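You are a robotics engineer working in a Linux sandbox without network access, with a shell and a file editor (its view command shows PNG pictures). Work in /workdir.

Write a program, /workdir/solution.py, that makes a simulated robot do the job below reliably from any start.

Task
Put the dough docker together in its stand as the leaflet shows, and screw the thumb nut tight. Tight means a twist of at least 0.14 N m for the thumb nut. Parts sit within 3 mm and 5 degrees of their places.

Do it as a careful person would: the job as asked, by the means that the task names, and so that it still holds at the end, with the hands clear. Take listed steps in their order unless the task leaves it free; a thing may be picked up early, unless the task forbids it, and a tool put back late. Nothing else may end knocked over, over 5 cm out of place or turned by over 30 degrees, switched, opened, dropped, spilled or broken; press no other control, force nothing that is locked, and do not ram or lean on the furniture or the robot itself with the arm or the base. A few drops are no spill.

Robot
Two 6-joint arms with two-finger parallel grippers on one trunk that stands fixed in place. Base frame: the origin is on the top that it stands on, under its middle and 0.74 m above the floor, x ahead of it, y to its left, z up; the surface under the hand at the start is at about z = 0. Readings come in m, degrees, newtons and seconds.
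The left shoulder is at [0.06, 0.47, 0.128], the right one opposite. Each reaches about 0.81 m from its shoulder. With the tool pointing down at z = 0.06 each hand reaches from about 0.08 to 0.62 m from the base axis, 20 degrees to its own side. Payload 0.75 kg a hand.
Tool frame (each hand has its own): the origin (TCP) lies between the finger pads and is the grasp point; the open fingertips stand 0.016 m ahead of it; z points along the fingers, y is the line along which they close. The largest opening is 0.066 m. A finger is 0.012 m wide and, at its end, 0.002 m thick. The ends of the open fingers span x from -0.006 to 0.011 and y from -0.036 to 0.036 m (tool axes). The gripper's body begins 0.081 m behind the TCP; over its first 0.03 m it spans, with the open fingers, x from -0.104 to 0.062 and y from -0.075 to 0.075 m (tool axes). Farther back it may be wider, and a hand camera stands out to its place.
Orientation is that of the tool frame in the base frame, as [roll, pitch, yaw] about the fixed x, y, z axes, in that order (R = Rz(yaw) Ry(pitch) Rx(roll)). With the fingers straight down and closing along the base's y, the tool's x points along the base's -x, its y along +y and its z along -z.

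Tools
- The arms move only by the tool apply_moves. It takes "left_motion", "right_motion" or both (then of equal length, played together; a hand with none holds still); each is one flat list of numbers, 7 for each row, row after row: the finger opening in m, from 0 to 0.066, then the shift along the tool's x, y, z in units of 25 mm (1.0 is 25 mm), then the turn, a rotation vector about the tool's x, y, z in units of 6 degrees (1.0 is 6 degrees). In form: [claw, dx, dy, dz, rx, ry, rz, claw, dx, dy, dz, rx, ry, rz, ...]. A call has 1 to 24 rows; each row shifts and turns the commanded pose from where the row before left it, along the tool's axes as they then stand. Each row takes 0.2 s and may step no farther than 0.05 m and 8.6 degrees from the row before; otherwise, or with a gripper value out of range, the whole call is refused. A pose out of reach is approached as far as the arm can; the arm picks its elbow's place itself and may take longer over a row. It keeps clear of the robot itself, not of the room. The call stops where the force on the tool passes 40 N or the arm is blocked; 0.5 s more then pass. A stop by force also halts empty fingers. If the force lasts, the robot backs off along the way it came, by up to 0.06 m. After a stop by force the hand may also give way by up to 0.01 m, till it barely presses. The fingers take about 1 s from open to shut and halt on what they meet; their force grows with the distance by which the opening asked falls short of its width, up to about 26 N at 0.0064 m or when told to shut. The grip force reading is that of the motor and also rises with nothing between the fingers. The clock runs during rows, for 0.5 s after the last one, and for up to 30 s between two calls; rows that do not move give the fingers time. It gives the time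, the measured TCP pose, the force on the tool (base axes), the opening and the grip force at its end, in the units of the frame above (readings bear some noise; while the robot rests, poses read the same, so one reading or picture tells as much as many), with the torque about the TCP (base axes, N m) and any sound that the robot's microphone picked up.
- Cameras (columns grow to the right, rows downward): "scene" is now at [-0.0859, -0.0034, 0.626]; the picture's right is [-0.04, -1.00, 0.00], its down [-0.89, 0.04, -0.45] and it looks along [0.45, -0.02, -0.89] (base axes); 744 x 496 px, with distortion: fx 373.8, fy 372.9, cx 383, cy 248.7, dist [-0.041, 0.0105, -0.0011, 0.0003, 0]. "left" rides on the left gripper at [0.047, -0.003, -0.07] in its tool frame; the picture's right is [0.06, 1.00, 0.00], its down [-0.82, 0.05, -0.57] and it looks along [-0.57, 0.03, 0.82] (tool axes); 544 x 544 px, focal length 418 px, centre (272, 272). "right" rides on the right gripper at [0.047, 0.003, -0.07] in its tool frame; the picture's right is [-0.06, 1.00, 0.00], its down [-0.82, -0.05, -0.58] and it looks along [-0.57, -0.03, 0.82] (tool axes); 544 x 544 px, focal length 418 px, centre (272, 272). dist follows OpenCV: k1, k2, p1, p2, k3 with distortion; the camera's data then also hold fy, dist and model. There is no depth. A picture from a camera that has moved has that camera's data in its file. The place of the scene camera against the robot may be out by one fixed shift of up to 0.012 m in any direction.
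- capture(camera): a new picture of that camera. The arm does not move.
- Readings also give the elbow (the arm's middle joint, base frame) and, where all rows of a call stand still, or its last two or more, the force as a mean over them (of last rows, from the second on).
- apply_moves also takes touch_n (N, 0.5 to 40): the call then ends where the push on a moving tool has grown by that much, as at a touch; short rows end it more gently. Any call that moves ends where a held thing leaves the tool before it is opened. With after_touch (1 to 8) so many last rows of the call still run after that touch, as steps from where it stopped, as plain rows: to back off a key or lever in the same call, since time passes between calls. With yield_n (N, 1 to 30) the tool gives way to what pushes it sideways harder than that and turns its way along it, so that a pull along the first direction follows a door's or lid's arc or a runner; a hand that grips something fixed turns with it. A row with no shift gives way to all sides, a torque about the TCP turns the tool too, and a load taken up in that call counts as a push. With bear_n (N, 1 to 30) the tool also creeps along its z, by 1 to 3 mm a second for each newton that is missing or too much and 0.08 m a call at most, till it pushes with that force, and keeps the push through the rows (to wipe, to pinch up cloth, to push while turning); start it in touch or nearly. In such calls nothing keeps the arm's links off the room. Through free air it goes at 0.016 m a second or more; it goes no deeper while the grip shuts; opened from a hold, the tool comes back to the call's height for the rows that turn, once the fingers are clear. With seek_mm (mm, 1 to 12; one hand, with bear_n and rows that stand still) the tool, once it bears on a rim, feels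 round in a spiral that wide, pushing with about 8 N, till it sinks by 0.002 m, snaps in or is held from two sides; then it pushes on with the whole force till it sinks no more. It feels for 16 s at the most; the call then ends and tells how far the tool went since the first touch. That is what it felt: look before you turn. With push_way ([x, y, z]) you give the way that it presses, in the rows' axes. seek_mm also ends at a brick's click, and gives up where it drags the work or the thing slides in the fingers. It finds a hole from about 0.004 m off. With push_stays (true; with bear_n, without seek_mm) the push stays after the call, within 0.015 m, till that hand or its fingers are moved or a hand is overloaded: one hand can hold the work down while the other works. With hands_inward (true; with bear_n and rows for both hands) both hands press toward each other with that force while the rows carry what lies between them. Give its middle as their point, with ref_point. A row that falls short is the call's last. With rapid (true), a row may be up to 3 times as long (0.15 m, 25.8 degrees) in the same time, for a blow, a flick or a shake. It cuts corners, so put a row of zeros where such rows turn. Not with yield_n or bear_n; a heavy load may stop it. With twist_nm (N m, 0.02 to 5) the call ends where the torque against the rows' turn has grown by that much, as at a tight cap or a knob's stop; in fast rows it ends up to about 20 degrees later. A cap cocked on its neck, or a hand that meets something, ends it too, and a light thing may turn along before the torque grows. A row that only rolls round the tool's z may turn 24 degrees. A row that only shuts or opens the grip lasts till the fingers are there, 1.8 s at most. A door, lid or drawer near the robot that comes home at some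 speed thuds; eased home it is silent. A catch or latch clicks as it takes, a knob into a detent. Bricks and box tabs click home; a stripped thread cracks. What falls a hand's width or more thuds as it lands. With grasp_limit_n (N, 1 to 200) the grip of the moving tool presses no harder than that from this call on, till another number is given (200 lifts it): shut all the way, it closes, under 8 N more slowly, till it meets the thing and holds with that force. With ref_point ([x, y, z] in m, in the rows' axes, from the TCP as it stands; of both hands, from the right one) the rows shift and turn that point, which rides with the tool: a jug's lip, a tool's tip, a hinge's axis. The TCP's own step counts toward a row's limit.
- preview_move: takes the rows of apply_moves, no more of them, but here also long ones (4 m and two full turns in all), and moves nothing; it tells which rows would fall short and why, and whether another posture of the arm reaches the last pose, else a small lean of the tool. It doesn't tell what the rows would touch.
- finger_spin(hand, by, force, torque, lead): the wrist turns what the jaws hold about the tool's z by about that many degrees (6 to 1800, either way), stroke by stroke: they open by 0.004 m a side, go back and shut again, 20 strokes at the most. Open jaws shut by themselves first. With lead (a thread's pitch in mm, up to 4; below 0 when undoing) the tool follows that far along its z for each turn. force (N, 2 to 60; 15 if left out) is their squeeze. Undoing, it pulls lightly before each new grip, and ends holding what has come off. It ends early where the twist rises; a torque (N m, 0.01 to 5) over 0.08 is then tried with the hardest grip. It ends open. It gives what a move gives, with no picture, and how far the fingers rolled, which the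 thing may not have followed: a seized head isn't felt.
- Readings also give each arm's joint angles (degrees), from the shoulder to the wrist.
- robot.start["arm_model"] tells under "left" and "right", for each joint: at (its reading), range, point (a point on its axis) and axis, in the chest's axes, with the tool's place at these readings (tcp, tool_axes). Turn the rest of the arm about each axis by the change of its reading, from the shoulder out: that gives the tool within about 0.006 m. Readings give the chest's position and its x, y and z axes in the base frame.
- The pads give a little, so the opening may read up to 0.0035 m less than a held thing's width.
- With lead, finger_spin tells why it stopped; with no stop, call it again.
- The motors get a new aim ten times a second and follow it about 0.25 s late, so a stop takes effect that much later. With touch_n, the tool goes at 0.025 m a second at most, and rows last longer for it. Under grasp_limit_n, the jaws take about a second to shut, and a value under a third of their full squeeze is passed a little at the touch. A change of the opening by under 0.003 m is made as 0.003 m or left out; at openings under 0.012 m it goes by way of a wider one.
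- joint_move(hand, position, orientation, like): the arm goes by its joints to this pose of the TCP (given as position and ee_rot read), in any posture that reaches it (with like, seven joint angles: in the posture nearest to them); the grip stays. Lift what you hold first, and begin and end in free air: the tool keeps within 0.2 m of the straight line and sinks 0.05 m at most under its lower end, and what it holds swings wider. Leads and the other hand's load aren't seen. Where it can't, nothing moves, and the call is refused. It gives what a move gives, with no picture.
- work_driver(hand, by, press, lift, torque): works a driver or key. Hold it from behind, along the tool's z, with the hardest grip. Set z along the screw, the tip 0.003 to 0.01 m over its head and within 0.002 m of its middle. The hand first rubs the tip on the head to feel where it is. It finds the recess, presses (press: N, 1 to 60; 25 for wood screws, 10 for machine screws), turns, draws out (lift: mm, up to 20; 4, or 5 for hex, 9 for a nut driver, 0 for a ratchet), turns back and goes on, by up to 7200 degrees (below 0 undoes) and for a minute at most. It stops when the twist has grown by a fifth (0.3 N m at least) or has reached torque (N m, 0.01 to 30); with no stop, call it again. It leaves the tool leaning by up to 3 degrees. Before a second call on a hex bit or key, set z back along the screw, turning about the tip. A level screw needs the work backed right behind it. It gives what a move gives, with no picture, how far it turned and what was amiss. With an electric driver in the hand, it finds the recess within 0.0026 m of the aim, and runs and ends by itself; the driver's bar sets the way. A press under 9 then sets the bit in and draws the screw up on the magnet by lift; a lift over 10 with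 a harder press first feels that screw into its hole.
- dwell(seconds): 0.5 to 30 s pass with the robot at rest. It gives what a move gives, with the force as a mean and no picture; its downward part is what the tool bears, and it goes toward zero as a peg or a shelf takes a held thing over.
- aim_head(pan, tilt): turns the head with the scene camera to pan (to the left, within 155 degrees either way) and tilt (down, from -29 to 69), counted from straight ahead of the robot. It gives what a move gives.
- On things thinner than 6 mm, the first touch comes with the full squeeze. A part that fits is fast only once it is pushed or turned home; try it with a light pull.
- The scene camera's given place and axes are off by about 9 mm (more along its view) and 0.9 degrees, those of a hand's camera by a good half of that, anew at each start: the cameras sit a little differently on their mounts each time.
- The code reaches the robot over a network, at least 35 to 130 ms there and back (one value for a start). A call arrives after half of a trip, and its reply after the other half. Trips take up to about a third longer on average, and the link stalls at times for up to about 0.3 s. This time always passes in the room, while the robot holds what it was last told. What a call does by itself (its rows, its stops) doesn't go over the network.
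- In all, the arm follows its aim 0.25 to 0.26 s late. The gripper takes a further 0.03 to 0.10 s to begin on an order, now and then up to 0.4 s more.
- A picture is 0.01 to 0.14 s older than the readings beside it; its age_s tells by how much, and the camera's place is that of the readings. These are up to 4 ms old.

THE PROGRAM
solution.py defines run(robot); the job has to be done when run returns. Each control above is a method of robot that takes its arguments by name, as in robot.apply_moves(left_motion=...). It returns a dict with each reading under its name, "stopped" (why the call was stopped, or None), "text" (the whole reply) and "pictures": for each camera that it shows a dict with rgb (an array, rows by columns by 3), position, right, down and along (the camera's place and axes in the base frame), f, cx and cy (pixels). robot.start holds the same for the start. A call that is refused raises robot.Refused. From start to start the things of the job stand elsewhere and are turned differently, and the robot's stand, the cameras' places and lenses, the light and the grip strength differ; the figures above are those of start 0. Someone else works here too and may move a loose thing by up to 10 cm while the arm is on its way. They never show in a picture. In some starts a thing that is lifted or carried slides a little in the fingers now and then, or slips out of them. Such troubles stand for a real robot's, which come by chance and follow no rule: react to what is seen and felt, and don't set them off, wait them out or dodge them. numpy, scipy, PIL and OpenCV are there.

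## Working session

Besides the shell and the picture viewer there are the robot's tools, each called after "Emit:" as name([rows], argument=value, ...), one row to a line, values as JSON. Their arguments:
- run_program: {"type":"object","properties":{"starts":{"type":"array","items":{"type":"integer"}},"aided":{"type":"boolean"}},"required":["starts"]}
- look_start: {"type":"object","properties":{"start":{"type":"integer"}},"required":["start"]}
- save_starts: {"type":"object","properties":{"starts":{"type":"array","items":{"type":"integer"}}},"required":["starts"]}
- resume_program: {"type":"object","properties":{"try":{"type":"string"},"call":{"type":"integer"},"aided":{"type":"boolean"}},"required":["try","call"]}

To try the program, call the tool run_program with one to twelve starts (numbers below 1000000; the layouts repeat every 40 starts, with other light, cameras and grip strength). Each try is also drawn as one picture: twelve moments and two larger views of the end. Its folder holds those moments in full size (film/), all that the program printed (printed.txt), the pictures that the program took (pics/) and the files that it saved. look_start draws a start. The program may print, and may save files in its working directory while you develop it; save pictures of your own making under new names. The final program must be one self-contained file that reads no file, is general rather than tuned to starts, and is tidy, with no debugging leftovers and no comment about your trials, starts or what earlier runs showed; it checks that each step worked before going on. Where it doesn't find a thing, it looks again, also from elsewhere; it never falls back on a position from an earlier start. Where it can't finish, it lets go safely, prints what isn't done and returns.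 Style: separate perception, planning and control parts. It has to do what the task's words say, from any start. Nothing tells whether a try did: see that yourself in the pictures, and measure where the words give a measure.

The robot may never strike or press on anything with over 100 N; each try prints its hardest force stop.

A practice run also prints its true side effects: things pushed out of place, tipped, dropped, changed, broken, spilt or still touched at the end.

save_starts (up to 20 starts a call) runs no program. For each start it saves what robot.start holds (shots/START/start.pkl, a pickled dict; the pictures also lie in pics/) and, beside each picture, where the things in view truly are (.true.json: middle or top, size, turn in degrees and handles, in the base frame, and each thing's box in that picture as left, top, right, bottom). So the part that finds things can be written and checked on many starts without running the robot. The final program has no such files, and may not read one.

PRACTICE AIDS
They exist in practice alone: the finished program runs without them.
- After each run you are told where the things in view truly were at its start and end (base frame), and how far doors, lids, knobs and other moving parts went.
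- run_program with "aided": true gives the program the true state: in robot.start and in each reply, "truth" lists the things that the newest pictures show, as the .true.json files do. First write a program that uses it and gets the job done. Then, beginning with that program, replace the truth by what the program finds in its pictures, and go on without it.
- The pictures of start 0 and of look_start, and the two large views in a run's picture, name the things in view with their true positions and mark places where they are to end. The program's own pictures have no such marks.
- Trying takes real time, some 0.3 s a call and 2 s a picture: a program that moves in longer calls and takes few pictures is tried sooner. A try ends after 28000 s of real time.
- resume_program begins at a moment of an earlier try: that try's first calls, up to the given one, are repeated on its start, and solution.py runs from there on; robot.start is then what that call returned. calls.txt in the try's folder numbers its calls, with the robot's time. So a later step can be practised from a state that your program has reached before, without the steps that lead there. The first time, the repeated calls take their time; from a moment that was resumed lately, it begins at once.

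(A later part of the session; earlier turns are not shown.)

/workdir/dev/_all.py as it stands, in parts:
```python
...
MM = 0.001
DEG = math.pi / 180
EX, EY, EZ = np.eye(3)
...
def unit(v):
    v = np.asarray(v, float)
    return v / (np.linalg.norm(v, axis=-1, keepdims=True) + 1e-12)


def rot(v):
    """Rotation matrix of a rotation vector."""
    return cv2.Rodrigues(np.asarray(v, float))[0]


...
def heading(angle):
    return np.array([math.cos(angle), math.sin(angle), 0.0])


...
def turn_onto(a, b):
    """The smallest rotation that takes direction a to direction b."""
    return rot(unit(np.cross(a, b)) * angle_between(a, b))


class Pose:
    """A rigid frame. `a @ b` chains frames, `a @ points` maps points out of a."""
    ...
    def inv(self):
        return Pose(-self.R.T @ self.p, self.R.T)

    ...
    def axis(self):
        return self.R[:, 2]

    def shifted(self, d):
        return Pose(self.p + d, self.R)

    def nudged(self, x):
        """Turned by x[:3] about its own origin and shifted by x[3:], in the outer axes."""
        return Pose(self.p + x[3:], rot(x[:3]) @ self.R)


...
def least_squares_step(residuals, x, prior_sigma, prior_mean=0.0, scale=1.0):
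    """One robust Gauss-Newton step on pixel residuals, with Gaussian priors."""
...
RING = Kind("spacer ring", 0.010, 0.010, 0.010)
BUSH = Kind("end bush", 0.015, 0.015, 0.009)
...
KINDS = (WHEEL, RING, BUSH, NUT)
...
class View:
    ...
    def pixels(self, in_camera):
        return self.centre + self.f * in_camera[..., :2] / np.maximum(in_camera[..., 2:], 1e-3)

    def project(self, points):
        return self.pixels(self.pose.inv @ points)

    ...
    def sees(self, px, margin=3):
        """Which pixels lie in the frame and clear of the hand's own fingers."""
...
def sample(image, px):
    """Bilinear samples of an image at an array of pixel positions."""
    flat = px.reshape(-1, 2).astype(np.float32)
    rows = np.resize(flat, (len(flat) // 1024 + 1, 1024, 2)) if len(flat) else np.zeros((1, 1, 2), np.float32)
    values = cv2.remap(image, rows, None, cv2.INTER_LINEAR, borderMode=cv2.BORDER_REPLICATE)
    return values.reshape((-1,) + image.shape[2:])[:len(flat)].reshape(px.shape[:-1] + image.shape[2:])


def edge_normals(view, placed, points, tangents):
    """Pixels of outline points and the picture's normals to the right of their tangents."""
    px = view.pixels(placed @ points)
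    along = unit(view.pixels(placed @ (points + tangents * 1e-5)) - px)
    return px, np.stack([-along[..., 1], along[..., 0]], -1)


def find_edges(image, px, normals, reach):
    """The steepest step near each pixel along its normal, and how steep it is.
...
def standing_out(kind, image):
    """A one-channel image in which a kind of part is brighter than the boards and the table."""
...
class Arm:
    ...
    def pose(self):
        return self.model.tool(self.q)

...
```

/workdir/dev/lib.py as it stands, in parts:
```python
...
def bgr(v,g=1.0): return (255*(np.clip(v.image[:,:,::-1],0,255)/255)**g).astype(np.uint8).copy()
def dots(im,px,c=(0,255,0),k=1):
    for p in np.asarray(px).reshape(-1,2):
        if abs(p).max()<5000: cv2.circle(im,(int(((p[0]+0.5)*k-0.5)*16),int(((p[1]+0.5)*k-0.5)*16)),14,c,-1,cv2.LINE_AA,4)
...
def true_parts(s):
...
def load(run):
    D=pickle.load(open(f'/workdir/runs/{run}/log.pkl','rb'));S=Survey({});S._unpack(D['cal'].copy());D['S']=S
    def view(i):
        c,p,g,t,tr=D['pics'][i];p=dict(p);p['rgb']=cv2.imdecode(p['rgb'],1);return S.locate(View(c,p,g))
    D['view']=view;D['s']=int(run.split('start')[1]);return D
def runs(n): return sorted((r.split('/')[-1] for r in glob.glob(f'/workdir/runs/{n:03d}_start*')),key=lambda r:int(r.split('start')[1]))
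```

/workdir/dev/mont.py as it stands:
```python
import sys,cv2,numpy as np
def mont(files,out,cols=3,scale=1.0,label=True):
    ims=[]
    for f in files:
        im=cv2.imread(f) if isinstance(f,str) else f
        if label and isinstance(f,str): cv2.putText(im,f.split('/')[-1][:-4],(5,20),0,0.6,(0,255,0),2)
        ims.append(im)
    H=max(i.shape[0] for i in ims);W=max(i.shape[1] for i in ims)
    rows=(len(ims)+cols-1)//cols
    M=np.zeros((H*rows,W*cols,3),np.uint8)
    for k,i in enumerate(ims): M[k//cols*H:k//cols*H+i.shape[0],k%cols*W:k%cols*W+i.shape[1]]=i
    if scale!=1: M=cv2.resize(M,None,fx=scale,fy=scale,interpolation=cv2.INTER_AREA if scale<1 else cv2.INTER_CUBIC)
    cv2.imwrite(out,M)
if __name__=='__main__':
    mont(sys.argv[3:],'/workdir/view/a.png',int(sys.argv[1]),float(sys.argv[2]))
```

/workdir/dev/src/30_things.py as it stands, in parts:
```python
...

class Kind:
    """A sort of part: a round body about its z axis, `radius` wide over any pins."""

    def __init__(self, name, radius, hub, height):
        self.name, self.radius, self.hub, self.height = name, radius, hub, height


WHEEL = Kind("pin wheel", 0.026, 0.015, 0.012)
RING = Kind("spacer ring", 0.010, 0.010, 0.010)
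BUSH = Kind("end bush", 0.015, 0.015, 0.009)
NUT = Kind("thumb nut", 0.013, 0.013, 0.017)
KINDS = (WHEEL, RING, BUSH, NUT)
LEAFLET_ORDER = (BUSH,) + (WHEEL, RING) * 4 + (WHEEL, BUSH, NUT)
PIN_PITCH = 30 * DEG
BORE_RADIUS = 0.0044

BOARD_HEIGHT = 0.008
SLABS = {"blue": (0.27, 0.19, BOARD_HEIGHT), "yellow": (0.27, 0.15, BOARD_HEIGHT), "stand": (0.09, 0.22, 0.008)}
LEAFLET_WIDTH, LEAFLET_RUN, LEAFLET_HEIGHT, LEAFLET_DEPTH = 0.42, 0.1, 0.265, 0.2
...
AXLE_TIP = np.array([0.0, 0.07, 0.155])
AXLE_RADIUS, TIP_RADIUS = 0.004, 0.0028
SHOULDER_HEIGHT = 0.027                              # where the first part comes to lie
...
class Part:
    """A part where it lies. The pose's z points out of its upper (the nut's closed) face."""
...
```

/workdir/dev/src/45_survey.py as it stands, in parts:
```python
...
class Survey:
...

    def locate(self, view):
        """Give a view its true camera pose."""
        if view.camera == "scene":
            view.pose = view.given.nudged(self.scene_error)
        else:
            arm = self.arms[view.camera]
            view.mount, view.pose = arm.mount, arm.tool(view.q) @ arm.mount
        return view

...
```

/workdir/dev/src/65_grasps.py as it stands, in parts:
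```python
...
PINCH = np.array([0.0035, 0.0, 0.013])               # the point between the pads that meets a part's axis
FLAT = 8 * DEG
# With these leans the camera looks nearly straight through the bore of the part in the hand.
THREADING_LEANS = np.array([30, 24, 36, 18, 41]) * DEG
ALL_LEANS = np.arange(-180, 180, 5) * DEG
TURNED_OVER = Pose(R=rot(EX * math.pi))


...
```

View /workdir/view/a.png

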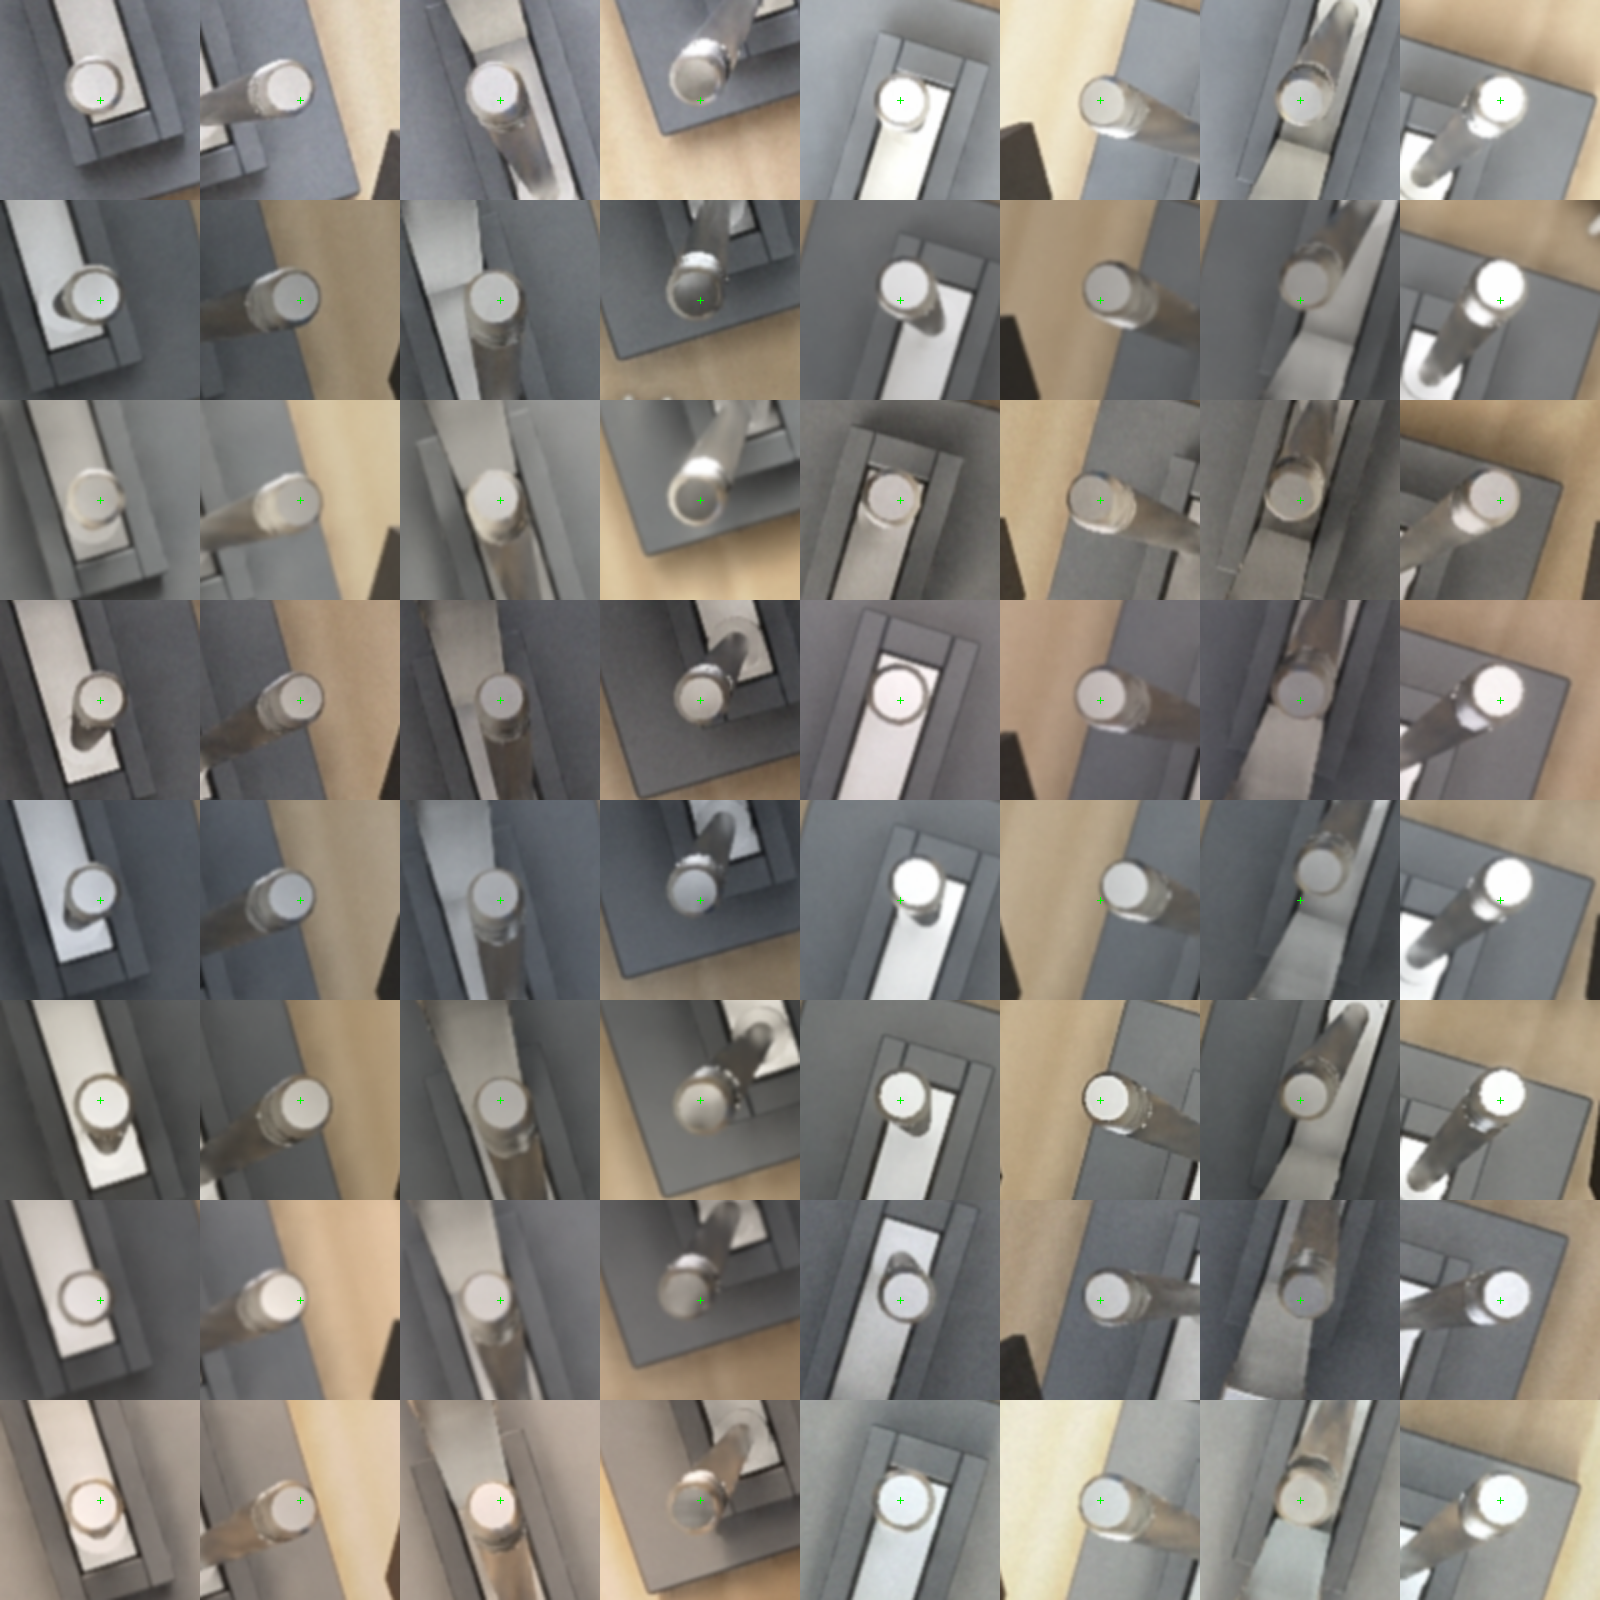

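```bash
cd /workdir/dev && cat > src/55_poses.py <<'E'
# =============================================================================
# Perception: the exact pose of a part, and the axle's tip
# =============================================================================

def circle(count):
    return np.array([heading(angle) for angle in np.arange(count) * 2 * math.pi / count])


RIM, BORE_RIM, PINS = circle(48), circle(20), circle(12)


def silhouette(kind, eye):
    """Points on a part's outer outline and their anticlockwise tangents, all in its own frame."""
    pieces = []
    for side in (-1, 1):
        points = RIM * (kind.hub - 0.0001) + EZ * side * (kind.height / 2 - 0.0002)
        on_outline = (side * eye[2] > kind.height / 2) != (RIM @ eye > kind.hub)
        pieces.append((points[on_outline], np.cross(EZ, RIM[on_outline]), RIM[on_outline] + side * EZ))
    if kind is WHEEL:
        pieces = []
        across = unit(np.cross(PINS, eye))
        for reach, girth in ((0.0185, 0.0025), (0.0212, 0.0021), (0.0238, 0.00175)):
            pieces += [(PINS * reach + side * girth * across, PINS - side * 0.14 * across, side * across) for side in (-1, 1)]
        pieces.append((PINS * kind.radius, across, PINS))
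    elif np.hypot(eye[0], eye[1]) > 0.3 * abs(eye[2]):
        for side in (-1, 1):
            out = np.tile(heading(math.atan2(eye[1], eye[0]) + side * math.acos(kind.hub / np.hypot(eye[0], eye[1]))), (3, 1))
            pieces.append((out * kind.hub + np.outer((-0.28, 0, 0.28), EZ * kind.height), np.tile(EZ, (3, 1)), out))
    points, tangents, outwards = (np.vstack(column) for column in zip(*pieces))
    tangents = tangents * np.sign(np.sum(tangents * np.cross(eye - points, outwards), axis=1))[:, None]
    if kind is WHEEL:
        sight = (eye - points) / abs(eye[2])
        in_front_of_hub = np.min([np.hypot(*(points + sight * z)[:, :2].T) for z in (-0.006, 0.006)], axis=0) < 0.016
        points, tangents = points[~in_front_of_hub], tangents[~in_front_of_hub]
    return points, tangents


def face_lines(kind, eye):
    """Points and tangents on the circles that show on the face turned to the eye."""
    side = math.copysign(1, eye[2])
    if abs(eye[2]) < 0.35 * np.linalg.norm(eye) or (kind is NUT and side > 0):
        return np.zeros((0, 3)), np.zeros((0, 3))
    points, out = BORE_RIM * BORE_RADIUS + EZ * side * (kind.height / 2 - 0.001), BORE_RIM
    if kind is WHEEL:
        points, out = np.vstack([points, RIM[::2] * 0.0147 + EZ * side * kind.height / 2]), np.vstack([out, RIM[::2]])
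    return points, np.cross(EZ, out)


class Sighting:
    """A view in which one part is looked for. `camera` is its pose in the frame that the part is sought in."""

    def __init__(self, view, kind, camera=None):
        self.view, self.kind, self.camera = view, kind, camera or view.pose
        self.signal = standing_out(kind, view.image)
        self.faint = 1 + 0.012 * np.median(view.image[::8, ::8, 1])

    def edges(self, pose, reach):
        """Model points, the edges found for them, their normals, and how many points were in sight."""
        frame = self.camera.inv @ pose
        found, count = [], 0
        for outline, image in ((silhouette, self.signal), (face_lines, self.view.image)):
            points, tangents = outline(self.kind, frame.inv.p)
            px, normals = edge_normals(self.view, frame, points, tangents)
            keep = self.view.sees(px)
            edges, strength = find_edges(image, px[keep], normals[keep], reach)
            strong = strength > self.faint
            found.append((points[keep][strong], edges[strong], normals[keep][strong]))
            count += keep.sum()
        return *(np.vstack(column) for column in zip(*found)), count

    def search(self, point, spread, poses):
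        """For each trial attitude the best place across the line of sight, as (score, pose)."""
        depth = (self.camera.inv @ point)[2]
        scale = self.view.f / depth
        steps = np.arange(-spread, spread + 1e-4, 0.001) * scale
        shifts = np.array(list(itertools.product(steps, steps)))
        blurred = cv2.GaussianBlur(self.signal, (0, 0), 0.0003 * scale)
        cap, results = 12 * self.faint, []
        for attitude in poses:
            frame = self.camera.inv @ Pose(point, attitude)
            px, normals = edge_normals(self.view, frame, *silhouette(self.kind, frame.inv.p))
            keep = self.view.sees(px)
            inner, outer = (sample(blurred, (px + side * 0.0008 * scale * normals)[keep] + shifts[:, None]) for side in (-1, 1))
            scores = np.clip(inner - outer, -cap, cap).sum(1) / (keep.sum() + 8) / cap
            shift = self.camera.R[:, :2] @ shifts[scores.argmax()] / scale
            results.append((scores.max(), Pose(point + shift, attitude)))
        return sorted(results, key=lambda result: -result[0])


def refine(sightings, pose, sigma, reaches=(6, 4, 2.5, 2)):
    """Fit a part's pose to the edges in some sightings, near a first guess with these standard errors.

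    All sightings but the last may be shifted a little, so that the answer suits the hand where it now is.
    """
    x = np.zeros(6 + 2 * (len(sightings) - 1))
    sigma = np.r_[sigma, np.full(len(x) - 6, 0.001)]

    def placed(trial, k):
        shift = sightings[k].camera.R[:, :2] @ np.r_[trial[6:], 0, 0][2 * k:2 * k + 2]
        return pose.nudged(trial[:6]).shifted(shift)

    def residuals(trial):
        return np.concatenate([np.sum((s.view.pixels((s.camera.inv @ placed(trial, k)) @ points) - edges) * normals, 1)
                               for k, (s, (points, edges, normals, _)) in enumerate(zip(sightings, matches))])

    for reach in reaches:
        matches = [s.edges(placed(x, k), reach) for k, s in enumerate(sightings)]
        for _ in range(2):
            x = least_squares_step(residuals, x, sigma / 3, scale=max(0.6, reach / 4))
    support = np.sum(np.exp(-residuals(x) ** 2 / 1.5)) / (sum(match[3] for match in matches) + 3)
    return Part(sightings[0].kind, pose.nudged(x[:6]), support)


def trial_attitudes(kind):
    tilts = (22, 40) if kind is WHEEL else (22, 40, 62, 90)
    axes = [np.eye(3)] + [rot(heading(turn * DEG) * tilt * DEG) for tilt in tilts for turn in range(0, 360, 30)]
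    spins = np.arange(6) * PIN_PITCH / 6 if kind is WHEEL else (0,)
    return [axis @ rot(EZ * spin) for axis in axes for spin in spins]


LOOSE = np.r_[[20 * DEG] * 3, 0.008, 0.008, 0.003]
LYING_FLAT = np.r_[0.01 * DEG, 0.01 * DEG, 10 * DEG, 0.008, 0.008, 0.0003]


def measure_part(views, kind, point, floor):
    """The pose of a part that lies within some millimetres of a point; `floor` gives the height under a point."""
    sightings = [Sighting(view, kind) for view in views]
    guesses = [pose for s in sightings for _, pose in s.search(point, 0.007, trial_attitudes(kind))[:4]]
    part = max((refine(sightings, pose, LOOSE) for pose in guesses), key=lambda fitted: fitted.support)
    if part.pose.axis[2] < 0:
        part.pose = part.pose @ TURNED_OVER
    centre = np.r_[part.pose.p[:2], floor(part.pose.p) + kind.height / 2]
    flat = refine(sightings, Pose(centre, turn_onto(part.pose.axis, EZ) @ part.pose.R), LYING_FLAT)
    flat.free = part  # DEV
    return flat if part.tilt < FLAT or flat.support > 0.93 * part.support else part


def find_tip(view, guess, spread):
    """The middle of the axle's flat end, an even disc with a rim, and how clearly it shows."""
    steps = np.arange(-spread, spread + 1e-4, 0.0003)
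    centres = guess + np.array(list(itertools.product(steps, steps, [0])))

    def shades(radius):
        return sample(view.image, view.project(centres[:, None] + radius * RIM[::2]))

    face = np.concatenate([shades(0.0005), shades(0.0014), shades(TIP_RADIUS - 0.0007)], axis=1)
    shade = face.mean(1, keepdims=True)
    unevenness = np.linalg.norm(face - shade, axis=2).mean(1)
    rim = np.sqrt(np.linalg.norm(shades(TIP_RADIUS + 0.0004) - shades(TIP_RADIUS - 0.0003), axis=2)).mean(1) ** 2
    clarity = rim / (unevenness + 3) * view.sees(view.project(centres))
    best, x = centres[clarity.argmax()], np.zeros(2)
    px, normals = edge_normals(view, view.pose.inv, best + TIP_RADIUS * RIM, np.cross(EZ, RIM))
    edges, strength = find_edges(view.image, px, normals, 1.5)
    keep = strength > 0.4 * np.median(strength)
    for _ in range(3):
        x = least_squares_step(lambda t: np.sum((view.project(best + np.r_[t, 0] + TIP_RADIUS * RIM) - edges) * normals, 1)[keep],
                               x, [0.0003] * 2, scale=0.6)
    return best + np.r_[x, 0], float(clarity.max())


E
python3 - <<'E'
s=open('src/65_grasps.py').read()
s=s.replace("FLAT = 8 * DEG\n","").replace("TURNED_OVER = Pose(R=rot(EX * math.pi))\n","")
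open('src/65_grasps.py','w').write(s)
s=open('src/30_things.py').read()
s=s.replace("BORE_RADIUS = 0.0044\n","BORE_RADIUS = 0.0044\nFLAT = 8 * DEG                                       # a part tilted less than this lies flat\nTURNED_OVER = Pose(R=rot(EX * math.pi))\n").replace("0.004, 0.0028","0.004, 0.0031")
open('src/30_things.py','w').write(s)
s=open('src/45_survey.py').read()
s=s.replace('''    def locate(self, view):''','''    def floor(self, point):
        """The height of whatever flat thing lies under a point."""
        under = [z for name, (x, y, z) in SLABS.items() if np.all(np.abs(self.frame(name).inv @ point)[:2] < (x / 2, y / 2))]
        return max(under, default=0.0)

    def locate(self, view):''')
open('src/45_survey.py','w').write(s)
E
cat > t4.py <<'E'
from lib import *
for r in runs(11):
    D=load(r);out={}
    for i,name,p in D['tags']:
        if name!='tip': continue
        v=D['view'](i);t=time.time();c,q=find_tip(v,p,0.007);out.setdefault(v.camera,[]).append(np.r_[(c-p)[:2]/MM,q])
    for h,o in out.items(): o=np.array(o);print(r,h,o[:,:2].mean(0).round(1),(o[:,:2]-o[:,:2].mean(0)).round(1).tolist(),o[:,2].round(1))
print(time.time()-t)
E
python3 t4.py
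```

```text
011_start3 left [ 1.3 -1.3] [[-1.1, -0.8], [-0.3, -0.8], [-1.1, -0.3], [2.5, 1.9]] [12.8 11.8 20.4  3.2]
011_start3 right [ 0.2 -0.1] [[0.0, 0.1], [0.0, -0.2], [-0.0, -0.2], [-0.0, 0.3]] [25.7  7.   9.3 35.3]
011_start7 left [-1.4 -1.4] [[1.8, 0.7], [1.9, 0.9], [1.9, 1.0], [-5.6, -2.6]] [11.8  9.3 22.   2.4]
011_start7 right [0.1 1.9] [[-0.0, 0.1], [0.7, -0.3], [0.0, 0.3], [-0.7, -0.0]] [25.2  7.9  8.7 42.1]
011_start11 left [2.1 0.3] [[-1.6, -0.9], [-1.5, -0.1], [-1.6, -0.9], [4.7, 1.8]] [4.2 5.  9.3 5.4]
011_start11 right [-1.1 -0. ] [[-0.1, -0.0], [0.2, -0.3], [-0.1, -0.1], [0.1, 0.4]] [11.9  5.9  9.1 16.7]
011_start12 left [-0.3 -0.2] [[0.0, 0.0], [0.0, -0.0], [-0.1, -0.1], [0.0, 0.1]] [15.3  9.9 15.   6.3]
011_start12 right [-0.3  0.7] [[-0.2, -0.1], [0.3, -0.1], [0.2, -0.1], [-0.3, 0.3]] [24.5 11.7  7.9 38.9]
011_start13 left [ 0.6 -1.1] [[-0.1, -0.3], [0.5, 0.3], [-0.3, 0.2], [-0.2, -0.3]] [14.6 10.1 15.1  4.8]
011_start13 right [1.5 3.1] [[-0.0, -0.3], [1.4, -0.5], [-0.2, 1.4], [-1.1, -0.6]] [31.5 10.5  5.4 40.1]
011_start24 left [-1.9 -0.5] [[1.5, 1.1], [1.4, 1.2], [1.8, 1.1], [-4.7, -3.5]] [24.9 13.  14.9  2.9]
011_start24 right [0.4 0.8] [[-0.2, -0.1], [0.5, -0.3], [0.1, 0.1], [-0.4, 0.2]] [31.7 20.7  9.5 42.2]
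011_start25 left [ 1.9 -1.1] [[-0.2, 0.3], [0.3, 0.2], [-0.4, 0.4], [0.3, -0.8]] [17.8 11.4 18.3  2.8]
011_start25 right [0.7 0.8] [[-0.1, -0.0], [0.1, 0.0], [-0.1, -0.2], [-0.0, 0.2]] [20.9 16.7  6.4 29.1]
011_start26 left [-0.4 -0.7] [[1.5, 1.2], [1.7, 1.6], [1.6, 1.1], [-4.8, -3.9]] [18.7 13.  20.3  2.8]
011_start26 right [0.5 0.1] [[-0.1, 0.0], [0.4, -0.2], [-0.1, 0.1], [-0.2, 0.1]] [19.7 10.7  8.6 31.7]
011_start31 left [ 0.9 -0.8] [[-0.2, 0.0], [0.2, 0.1], [0.0, -0.3], [-0.1, 0.2]] [7.7 8.9 8.6 3.9]
011_start31 right [0.8 0.6] [[-0.2, 0.4], [0.7, -0.5], [-0.0, -0.2], [-0.6, 0.3]] [16.1  4.8 11.1 28.8]
011_start35 left [ 0.5 -2.4] [[-0.1, -0.1], [0.8, 0.2], [-0.3, 0.5], [-0.4, -0.6]] [23.8 14.1 13.9  3.5]
011_start35 right [1.  1.5] [[0.0, 0.0], [0.6, -0.2], [-0.2, 0.2], [-0.4, -0.0]] [22.1 19.4  6.  34. ]
011_start38 left [ 1.4 -1.1] [[-0.2, -0.0], [0.5, 0.1], [-0.3, 0.4], [-0.0, -0.5]] [12.5  9.  13.1  4.3]
011_start38 right [0.7 0.2] [[-0.1, 0.0], [0.3, -0.0], [-0.0, -0.2], [-0.2, 0.2]] [26.2 12.7  6.5 38. ]
0.02277684211730957
```

```bash
cd /workdir/dev && cat >> lib.py <<'E'
def draw_part(v,part,camera=None,r=60,k=2,text=''):
    fr=(camera or v.pose).inv@part.pose;c=v.pixels(fr.p)
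    im=cv2.resize(cv2.getRectSubPix(bgr(v),(2*r,2*r),tuple(map(float,c))),None,fx=k,fy=k,interpolation=cv2.INTER_CUBIC)
    for o,col in ((silhouette,(0,255,0)),(face_lines,(255,0,255))):
        px=v.pixels(fr@o(part.kind,fr.inv.p)[0]);dots(im,px[v.sees(px)]-c+r-0.5,col,k)
    cv2.putText(im,text,(2,12),0,0.42,(0,0,0),3);cv2.putText(im,text,(2,12),0,0.42,(255,255,255),1)
    return im
E
cat > t5.py <<'E'
from lib import *
R=[];ims=[];t0=time.time()
for r in runs(11)[1:]:
    D=load(r);S=D['S'];T=true_parts(D['s']);G={}
    for i,name,p in D['tags']:
        if name!='tip': G.setdefault((name,tuple(p)),[]).append(i)
    for (name,p),ii in G.items():
        k=[k for k in KINDS if k.name==name][0];V=[D['view'](i) for i in ii];p=np.array(p)
        t=min((t for t in T if t.kind is k),key=lambda t:np.linalg.norm(t.pose.p-p))
        a=measure_part(V,k,p,S.floor);b=measure_part(V[:1],k,p,S.floor)
        f=getattr(a,'free',a)
        R.append((r,k.name,t.tilt/DEG,a.tilt/DEG,f.tilt/DEG,b.tilt/DEG,a.support,b.support,(f.pose.p-t.pose.p)[2]/MM,np.linalg.norm((a.pose.p-p)[:2])/MM))
        if abs(t.tilt-a.tilt)>6*DEG or a.support<0.6: ims.append(np.hstack([cv2.resize(draw_part(v,a,r=int(k.radius*4200)+12,text='%d t%.0f e%.0f s%.2f'%(D['s'],t.tilt/DEG,a.tilt/DEG,a.support)),(200,200)) for v in (V*2)[:2]]))
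print(time.time()-t0,len(R),len(ims))
for k in KINDS:
    A=np.array([x[2:] for x in R if x[1]==k.name]);fl=A[:,0]<3;ok=A[:,4]>0.35
    print(k.name,'flat free tilt',np.percentile(A[fl&ok,2],[50,90,100]).round(1),'tilted err',(A[~fl,1]-A[~fl,0]).round(),'1view err',np.percentile(abs(A[ok,3]-A[ok,0]),[50,80,90,100]).round(1))
    print('   support',np.percentile(A[:,4],[0,5,20,50]).round(2),'dz %.1f+-%.1f'%(A[ok,6].mean(),A[ok,6].std()),'shift',np.percentile(A[ok,7],[50,90,100]).round(1))
mont(ims[:28],'/workdir/view/a.png',4,1)
E
python3 t5.py
```

```text
50.177393674850464 132 69
pin wheel flat free tilt [0.9 1.6 2.6] tilted err [-1. -1. -1. -1. -0. -1.] 1view err [0.  0.  0.  0.9]
   support [0.48 0.54 0.62 0.71] dz 1.2+-0.8 shift [2.  3.6 5.7]
spacer ring flat free tilt [ 9.  37.5 50.9] tilted err [-4.  1. -0. -0. -1.  1.  1.  1.  1.  1. -1.  1. -1.  0.  1.  1.] 1view err [ 9.9 12.4 13.5 15.7]
   support [0.37 0.43 0.5  0.59] dz 1.0+-1.8 shift [2.  3.5 4.9]
end bush flat free tilt [15.1 28.2 29. ] tilted err [  0.  -0.  -1.  -0.  -2. -11.  -1.  -1.  -1.] 1view err [ 0.1 10.8 21.1 31. ]
   support [0.3  0.35 0.41 0.43] dz 2.2+-1.3 shift [1.9 3.7 4.1]
thumb nut flat free tilt [45.9 77.7 85.6] tilted err [12. -6. 10.  9. -6. 10. -9. -1.] 1view err [16.  33.8 58.8 87.4]
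   support [0.17 0.33 0.54 0.59] dz -3.3+-1.3 shift [ 5.1  7.9 11.8]
```

View /workdir/view/a.png

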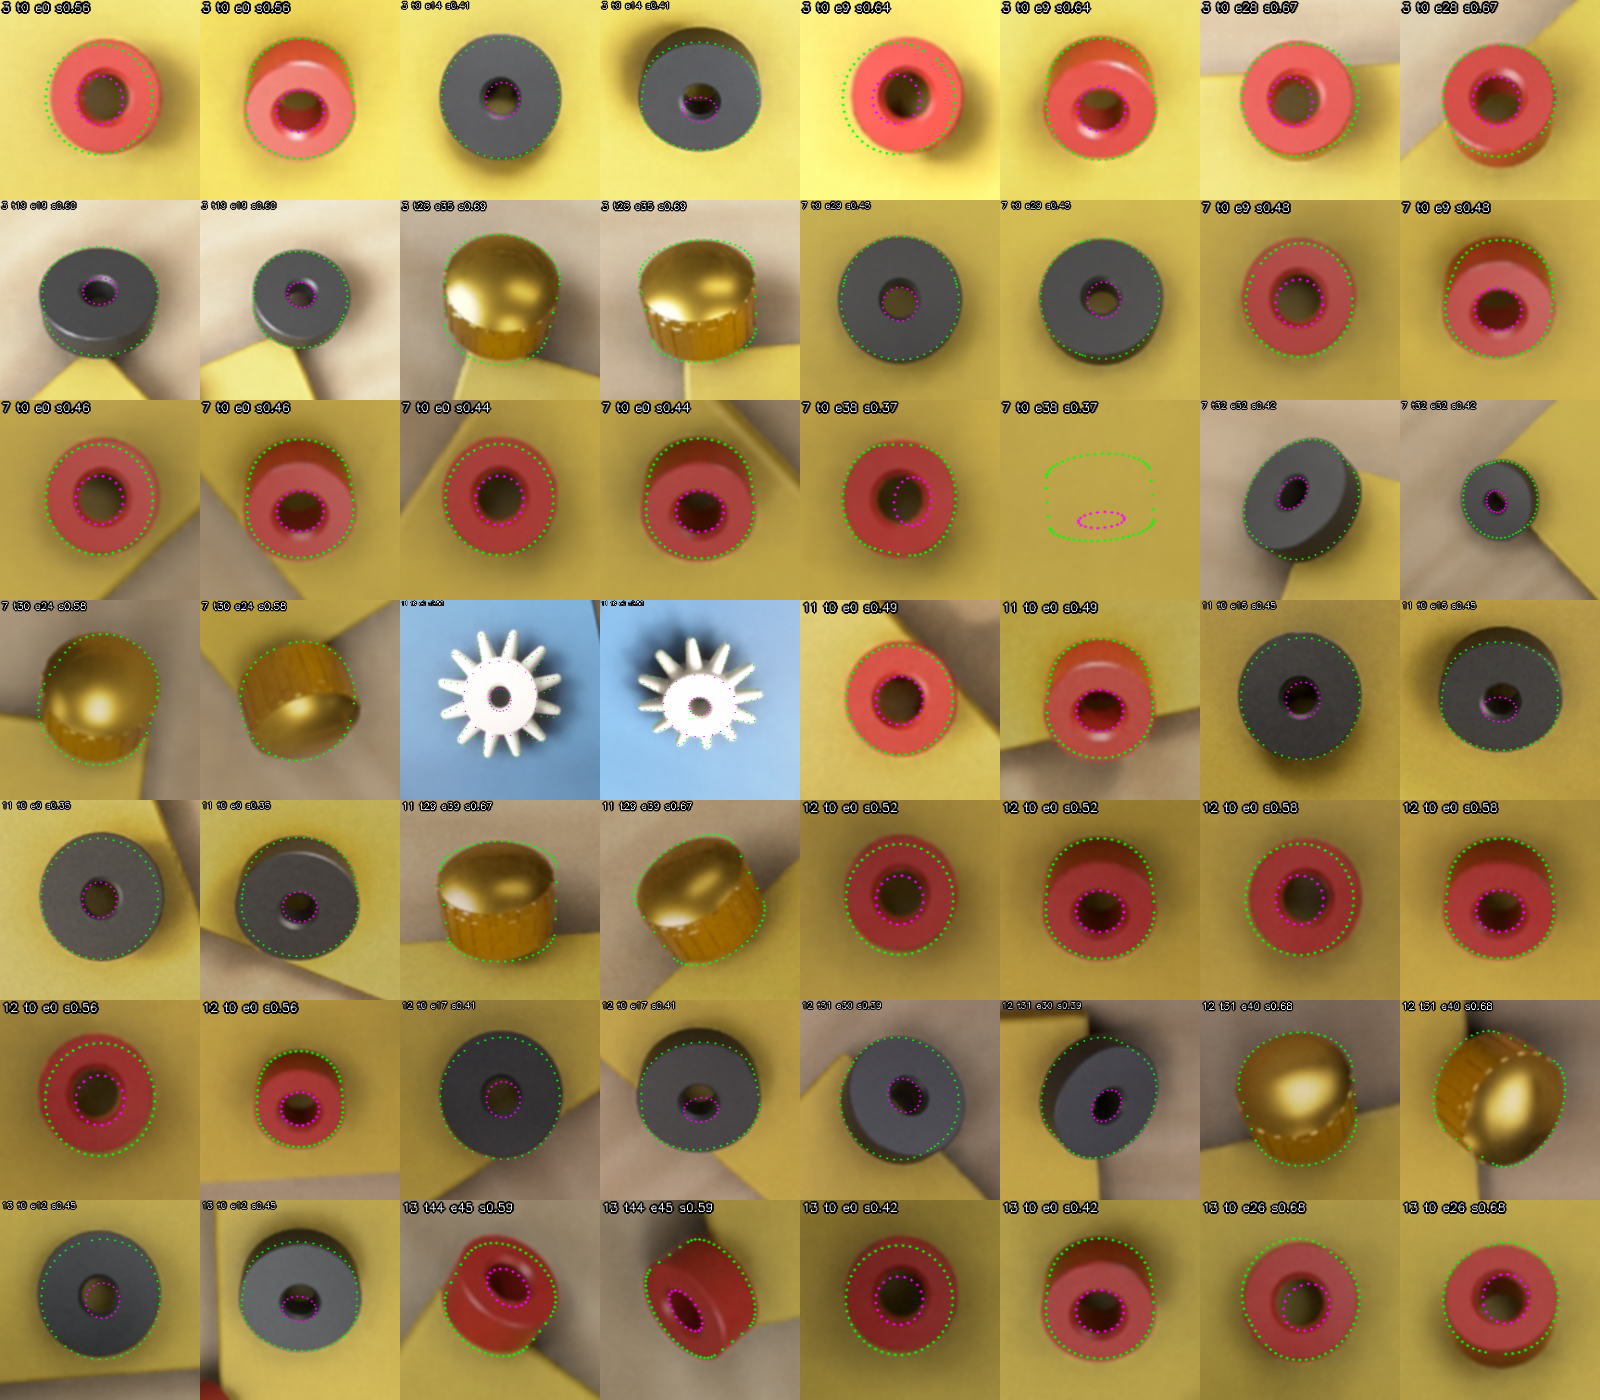

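```bash
cd /workdir/dev && cat > t6.py <<'E'
from lib import *
data=[]
for r in runs(11)[1:]:
    D=load(r);S=D['S'];T=true_parts(D['s']);G={}
    for i,name,p in D['tags']:
        if name!='tip': G.setdefault((name,tuple(p)),[]).append(i)
    for (name,p),ii in G.items():
        k=[k for k in KINDS if k.name==name][0];p=np.array(p)
        t=min((t for t in T if t.kind is k),key=lambda t:np.linalg.norm(t.pose.p-p))
        data.append((r,k,ii,p,t,D))
for k,rs in ((RING,(10,10.3,10.5,10.7,11)),(BUSH,(15,15.3,15.5,15.7,16,16.3))):
    sel=[(d,[Sighting(d[5]['view'](i),k) for i in d[2]]) for d in data if d[1] is k and d[4].tilt<0.05][:16]
    h0=k.height
    for rad in rs:
      for dh in (0,):
        k.radius=k.hub=rad*MM;k.height=h0+dh*MM;o=[]
        for d,ss in sel:
            g=ss[0].search(np.r_[d[3][:2],0.008+k.height/2],0.007,[np.eye(3)])[0][1];g.p[2]=0.008+k.height/2
            a=refine(ss,g,np.r_[LYING_FLAT[:5],0.003]);o.append((a.support,(a.pose.p[2]-g.p[2])/MM))
        print(k.name,rad,dh,np.median(o,0).round(2))
ims=[]
for r,k,ii,p,t,D in data:
    if k is NUT:
        for i in ii:
            v=D['view'](i);ims.append(cv2.resize(cv2.getRectSubPix(bgr(v),(130,130),tuple(map(float,v.project(p)))),(260,260),interpolation=cv2.INTER_CUBIC))
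mont(ims,'/workdir/view/a.png',6,1)
E
python3 t6.py
```

```text
spacer ring 10 0 [0.63 2.6 ]
spacer ring 10.3 0 [0.83 1.2 ]
spacer ring 10.5 0 [ 0.89 -0.37]
spacer ring 10.7 0 [ 0.9  -2.32]
spacer ring 11 0 [ 0.83 -4.35]
end bush 15 0 [0.4  3.07]
end bush 15.3 0 [0.48 3.27]
end bush 15.5 0 [0.67 2.16]
end bush 15.7 0 [0.81 1.66]
end bush 16 0 [ 0.87 -0.39]
end bush 16.3 0 [ 0.88 -2.48]
```

View /workdir/view/a.png

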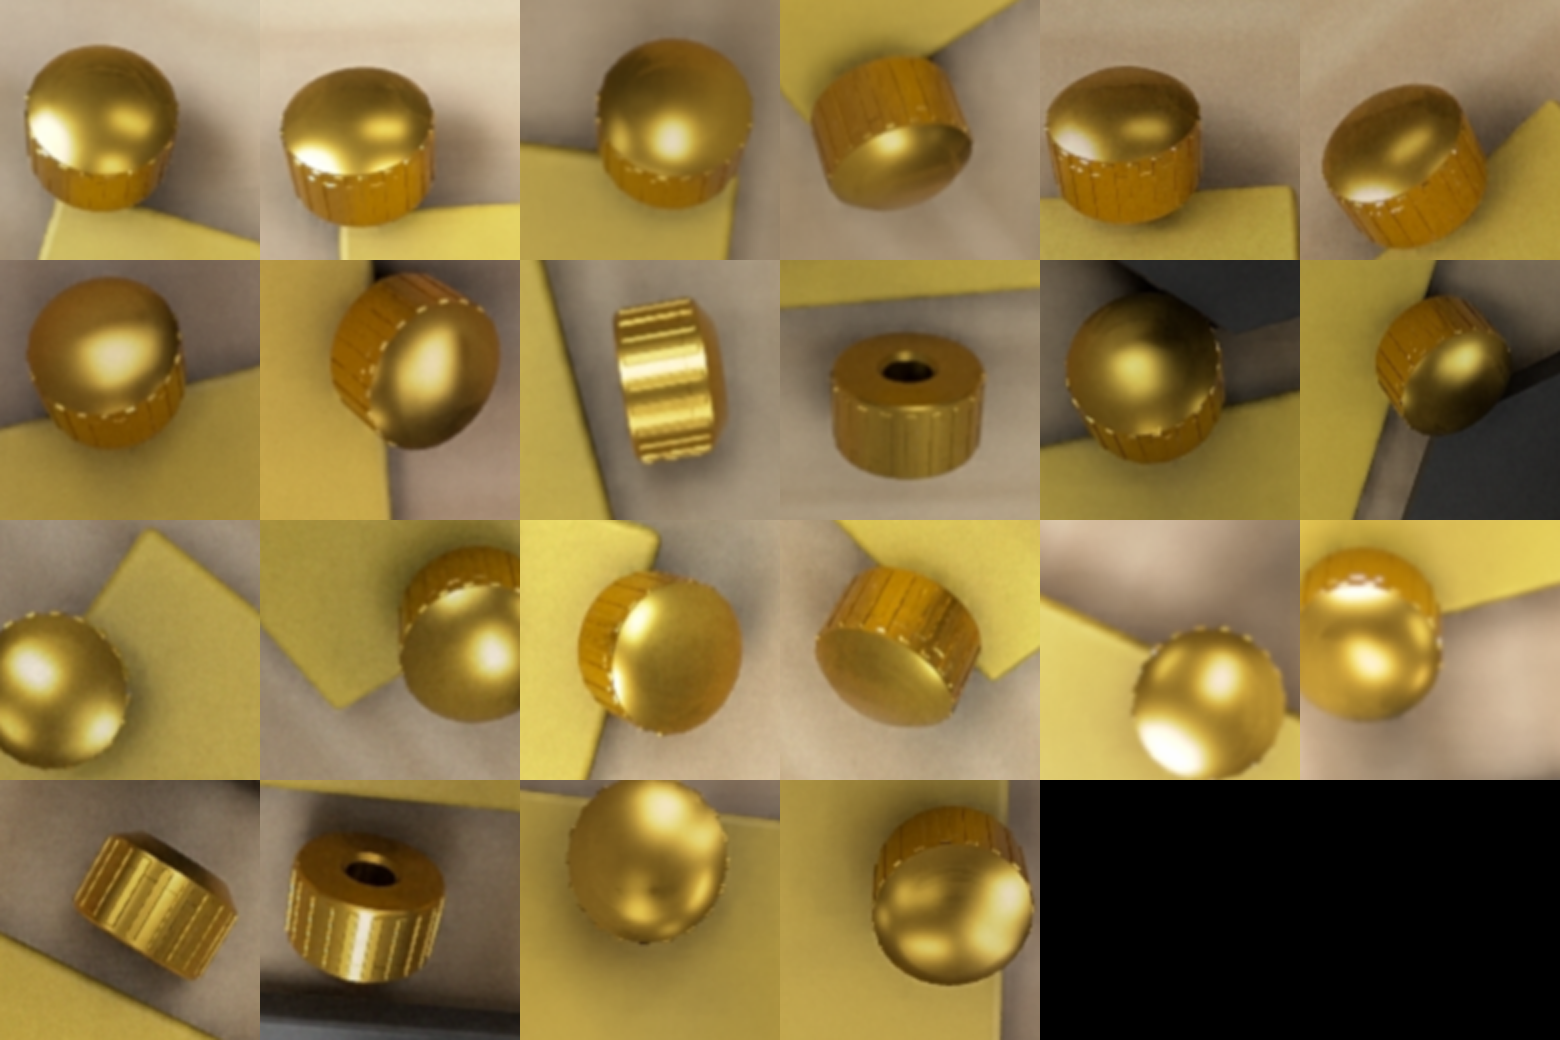

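```bash
cd /workdir/dev && python3 - <<'E'
s=open('src/30_things.py').read()
a=s.index('class Kind:');b=s.index('KINDS =')
s=s[:a]+'''class Kind:
    """A sort of part: a round body about its z axis, perhaps with pins round it or a dome on top."""

    def __init__(self, name, hub, height, pins=0.0, dome=0.0):
        self.name, self.hub, self.height, self.radius = name, hub, height, hub + pins
        top = height / 2
        cap = [(0.6 * hub, top - 0.33 * dome)] if dome else []
        self.profile = np.array([(0, -top), (hub, -top), (hub, top - dome)] + cap + [(0, top)])


WHEEL = Kind("pin wheel", 0.015, 0.012, pins=0.011)
RING = Kind("spacer ring", 0.0105, 0.010)
BUSH = Kind("end bush", 0.016, 0.009)
NUT = Kind("thumb nut", 0.013, 0.017, dome=0.003)
'''+s[b:]
open('src/30_things.py','w').write(s)
s=open('src/55_poses.py').read()
a=s.index('def silhouette');b=s.index('class Sighting')
s=s[:a]+'''def rims(kind, eye):
    """Each circular edge of a part: its points, their outward directions, and how many of its two faces the eye sees."""
    slopes = unit(np.diff(kind.profile, axis=0))
    for (radius, z), before, after in zip(kind.profile[1:], slopes, slopes[1:]):
        normals = [RIM * slope[1] - EZ * slope[0] for slope in (before, after)]
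        outwards = unit(normals[0] + normals[1])
        points = RIM * radius + EZ * z - 0.0002 * outwards
        yield points, outwards, sum(np.sum(normal * (eye - points), axis=1) > 0 for normal in normals)


def silhouette(kind, eye):
    """Points on a part's outer outline and their anticlockwise tangents, all in its own frame."""
    if kind is WHEEL:
        across = unit(np.cross(PINS, eye))
        pieces = [(PINS * reach + side * girth * across, PINS - side * 0.14 * across, side * across) for side in (-1, 1)
                  for reach, girth in ((0.0185, 0.0025), (0.0212, 0.0021), (0.0238, 0.00175))]
        pieces.append((PINS * kind.radius, across, PINS))
    else:
        pieces = [(points[faces == 1], np.cross(EZ, RIM[faces == 1]), out[faces == 1]) for points, out, faces in rims(kind, eye)]
        aside = np.hypot(eye[0], eye[1])
        for side in (-1, 1) if aside > 0.3 * abs(eye[2]) else ():
            out = np.tile(heading(math.atan2(eye[1], eye[0]) + side * math.acos(kind.hub / aside)), (3, 1))
            pieces.append((out * kind.hub + np.outer(np.linspace(*kind.profile[1:3, 1], 5)[1:4], EZ), np.tile(EZ, (3, 1)), out))
    points, tangents, outwards = (np.vstack(column) for column in zip(*pieces))
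    tangents = tangents * np.sign(np.sum(tangents * np.cross(eye - points, outwards), axis=1))[:, None]
    if kind is WHEEL:
        sight = (eye - points) / abs(eye[2])
        over_hub = np.min([np.hypot(*(points + sight * z)[:, :2].T) for z in (-0.006, 0.006)], axis=0) < 0.016
        points, tangents = points[~over_hub], tangents[~over_hub]
    return points, tangents


def face_lines(kind, eye):
    """Points and tangents on the circles that show within a part's outline."""
    side = math.copysign(1, eye[2])
    edge, _, faces = list(rims(kind, eye))[int(side > 0)]
    points = edge[faces >= (1 if kind is WHEEL else 2)][::2]
    if abs(eye[2]) > 0.35 * np.linalg.norm(eye) and (kind is not NUT or side < 0):
        points = np.vstack([points, BORE_RIM * BORE_RADIUS + EZ * side * (kind.height / 2 - 0.001)])
    return points, unit(np.cross(EZ, points))


'''+s[b:]
s=s.replace("self.signal = standing_out(kind, view.image)","self.signal = view.image if kind is NUT else standing_out(kind, view.image)")
s=s.replace('''            scores = np.clip(inner - outer, -cap, cap).sum(1)''','''            step = np.linalg.norm(inner - outer, axis=2) if inner.ndim == 3 else inner - outer
            scores = np.clip(step, -cap, cap).sum(1)''')
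s=s.replace('''    def search(self, point''','''    def contradicts(self, pose):
        """Whether the nut shows a hole where this pose has its dome, or none where it has its hole."""
        frame = self.camera.inv @ pose
        facing = unit(frame.inv.p)[2]
        face = EZ * math.copysign(NUT.height / 2, facing)
        middle, around = (np.median(sample(self.view.image[..., 0], self.view.pixels(frame @ (face + RIM * radius))))
                          for radius in (0.0018, 0.007))
        return abs(facing) > 0.35 and (middle < 0.5 * around) != (facing < 0)

    def search(self, point''')
s=s.replace('''    return Part(sightings[0].kind, pose.nudged(x[:6]), support)''','''    kind, pose = sightings[0].kind, pose.nudged(x[:6])
    return Part(kind, pose, support * (0.6 if kind is NUT and any(s.contradicts(pose) for s in sightings) else 1))''')
s=s.replace('''    tilts = (22, 40) if kind is WHEEL else (22, 40, 62, 90)
''','''    tilts = {WHEEL: (22, 40), NUT: (22, 40, 62, 90, 150)}.get(kind, (22, 40, 62, 90))
''')
a=s.index('    guesses = [pose');b=s.index('    centre = np.r_')
s=s[:a]+'''    guesses = [pose for s in sightings for _, pose in s.search(point, 0.011, trial_attitudes(kind))[:4]]
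    part = max((refine(sightings, pose, LOOSE) for pose in guesses), key=lambda fitted: fitted.support)
    turned = refine(sightings, part.pose @ TURNED_OVER, LOOSE)
    part = max(part, turned, key=lambda fitted: fitted.support if kind is NUT else fitted.pose.axis[2])
'''+s[b:]
s=s.replace("steps = np.arange(-spread, spread + 1e-4, 0.001) * scale","steps = np.arange(-spread, spread + 1e-4, 0.0011) * scale")
open('src/55_poses.py','w').write(s)
E
sed -i 's/k.radius\*4200/k.radius*3900/; s/a.support<0.6/a.support<0.55/' t5.py; python3 t5.py
```

```text
73.42019367218018 132 4
pin wheel flat free tilt [0.8 1.3 2.4] tilted err [-0. -1. -1. -1. -0. -0.] 1view err [0.  0.  0.  0.8]
   support [0.5  0.57 0.63 0.72] dz 0.9+-0.8 shift [2.1 3.6 5.7]
spacer ring flat free tilt [1.6 2.4 3. ] tilted err [ 1.  0. -0.  1. -0.  1. -0.  0.  0.  1. -0. -1. -1.  1. -0.  1.] 1view err [ 0.   1.   1.6 14.1]
   support [0.39 0.79 0.84 0.87] dz -0.0+-1.3 shift [1.9 3.4 6.3]
end bush flat free tilt [1.3 1.8 3.6] tilted err [-0.  0.  0. -0. -0.  0.  1.  1. -0.] 1view err [ 0.   2.   8.1 19. ]
   support [0.73 0.75 0.79 0.83] dz 0.1+-1.6 shift [2.  3.1 4. ]
thumb nut flat free tilt [11.8 51.1 60.9] tilted err [ 0.  0.  0.  1.  0.  0. -1. -1.] 1view err [ 1.1  9.1 10.8 44.8]
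   support [0.62 0.64 0.67 0.71] dz -0.7+-0.9 shift [ 5.6 11.9 15. ]
```

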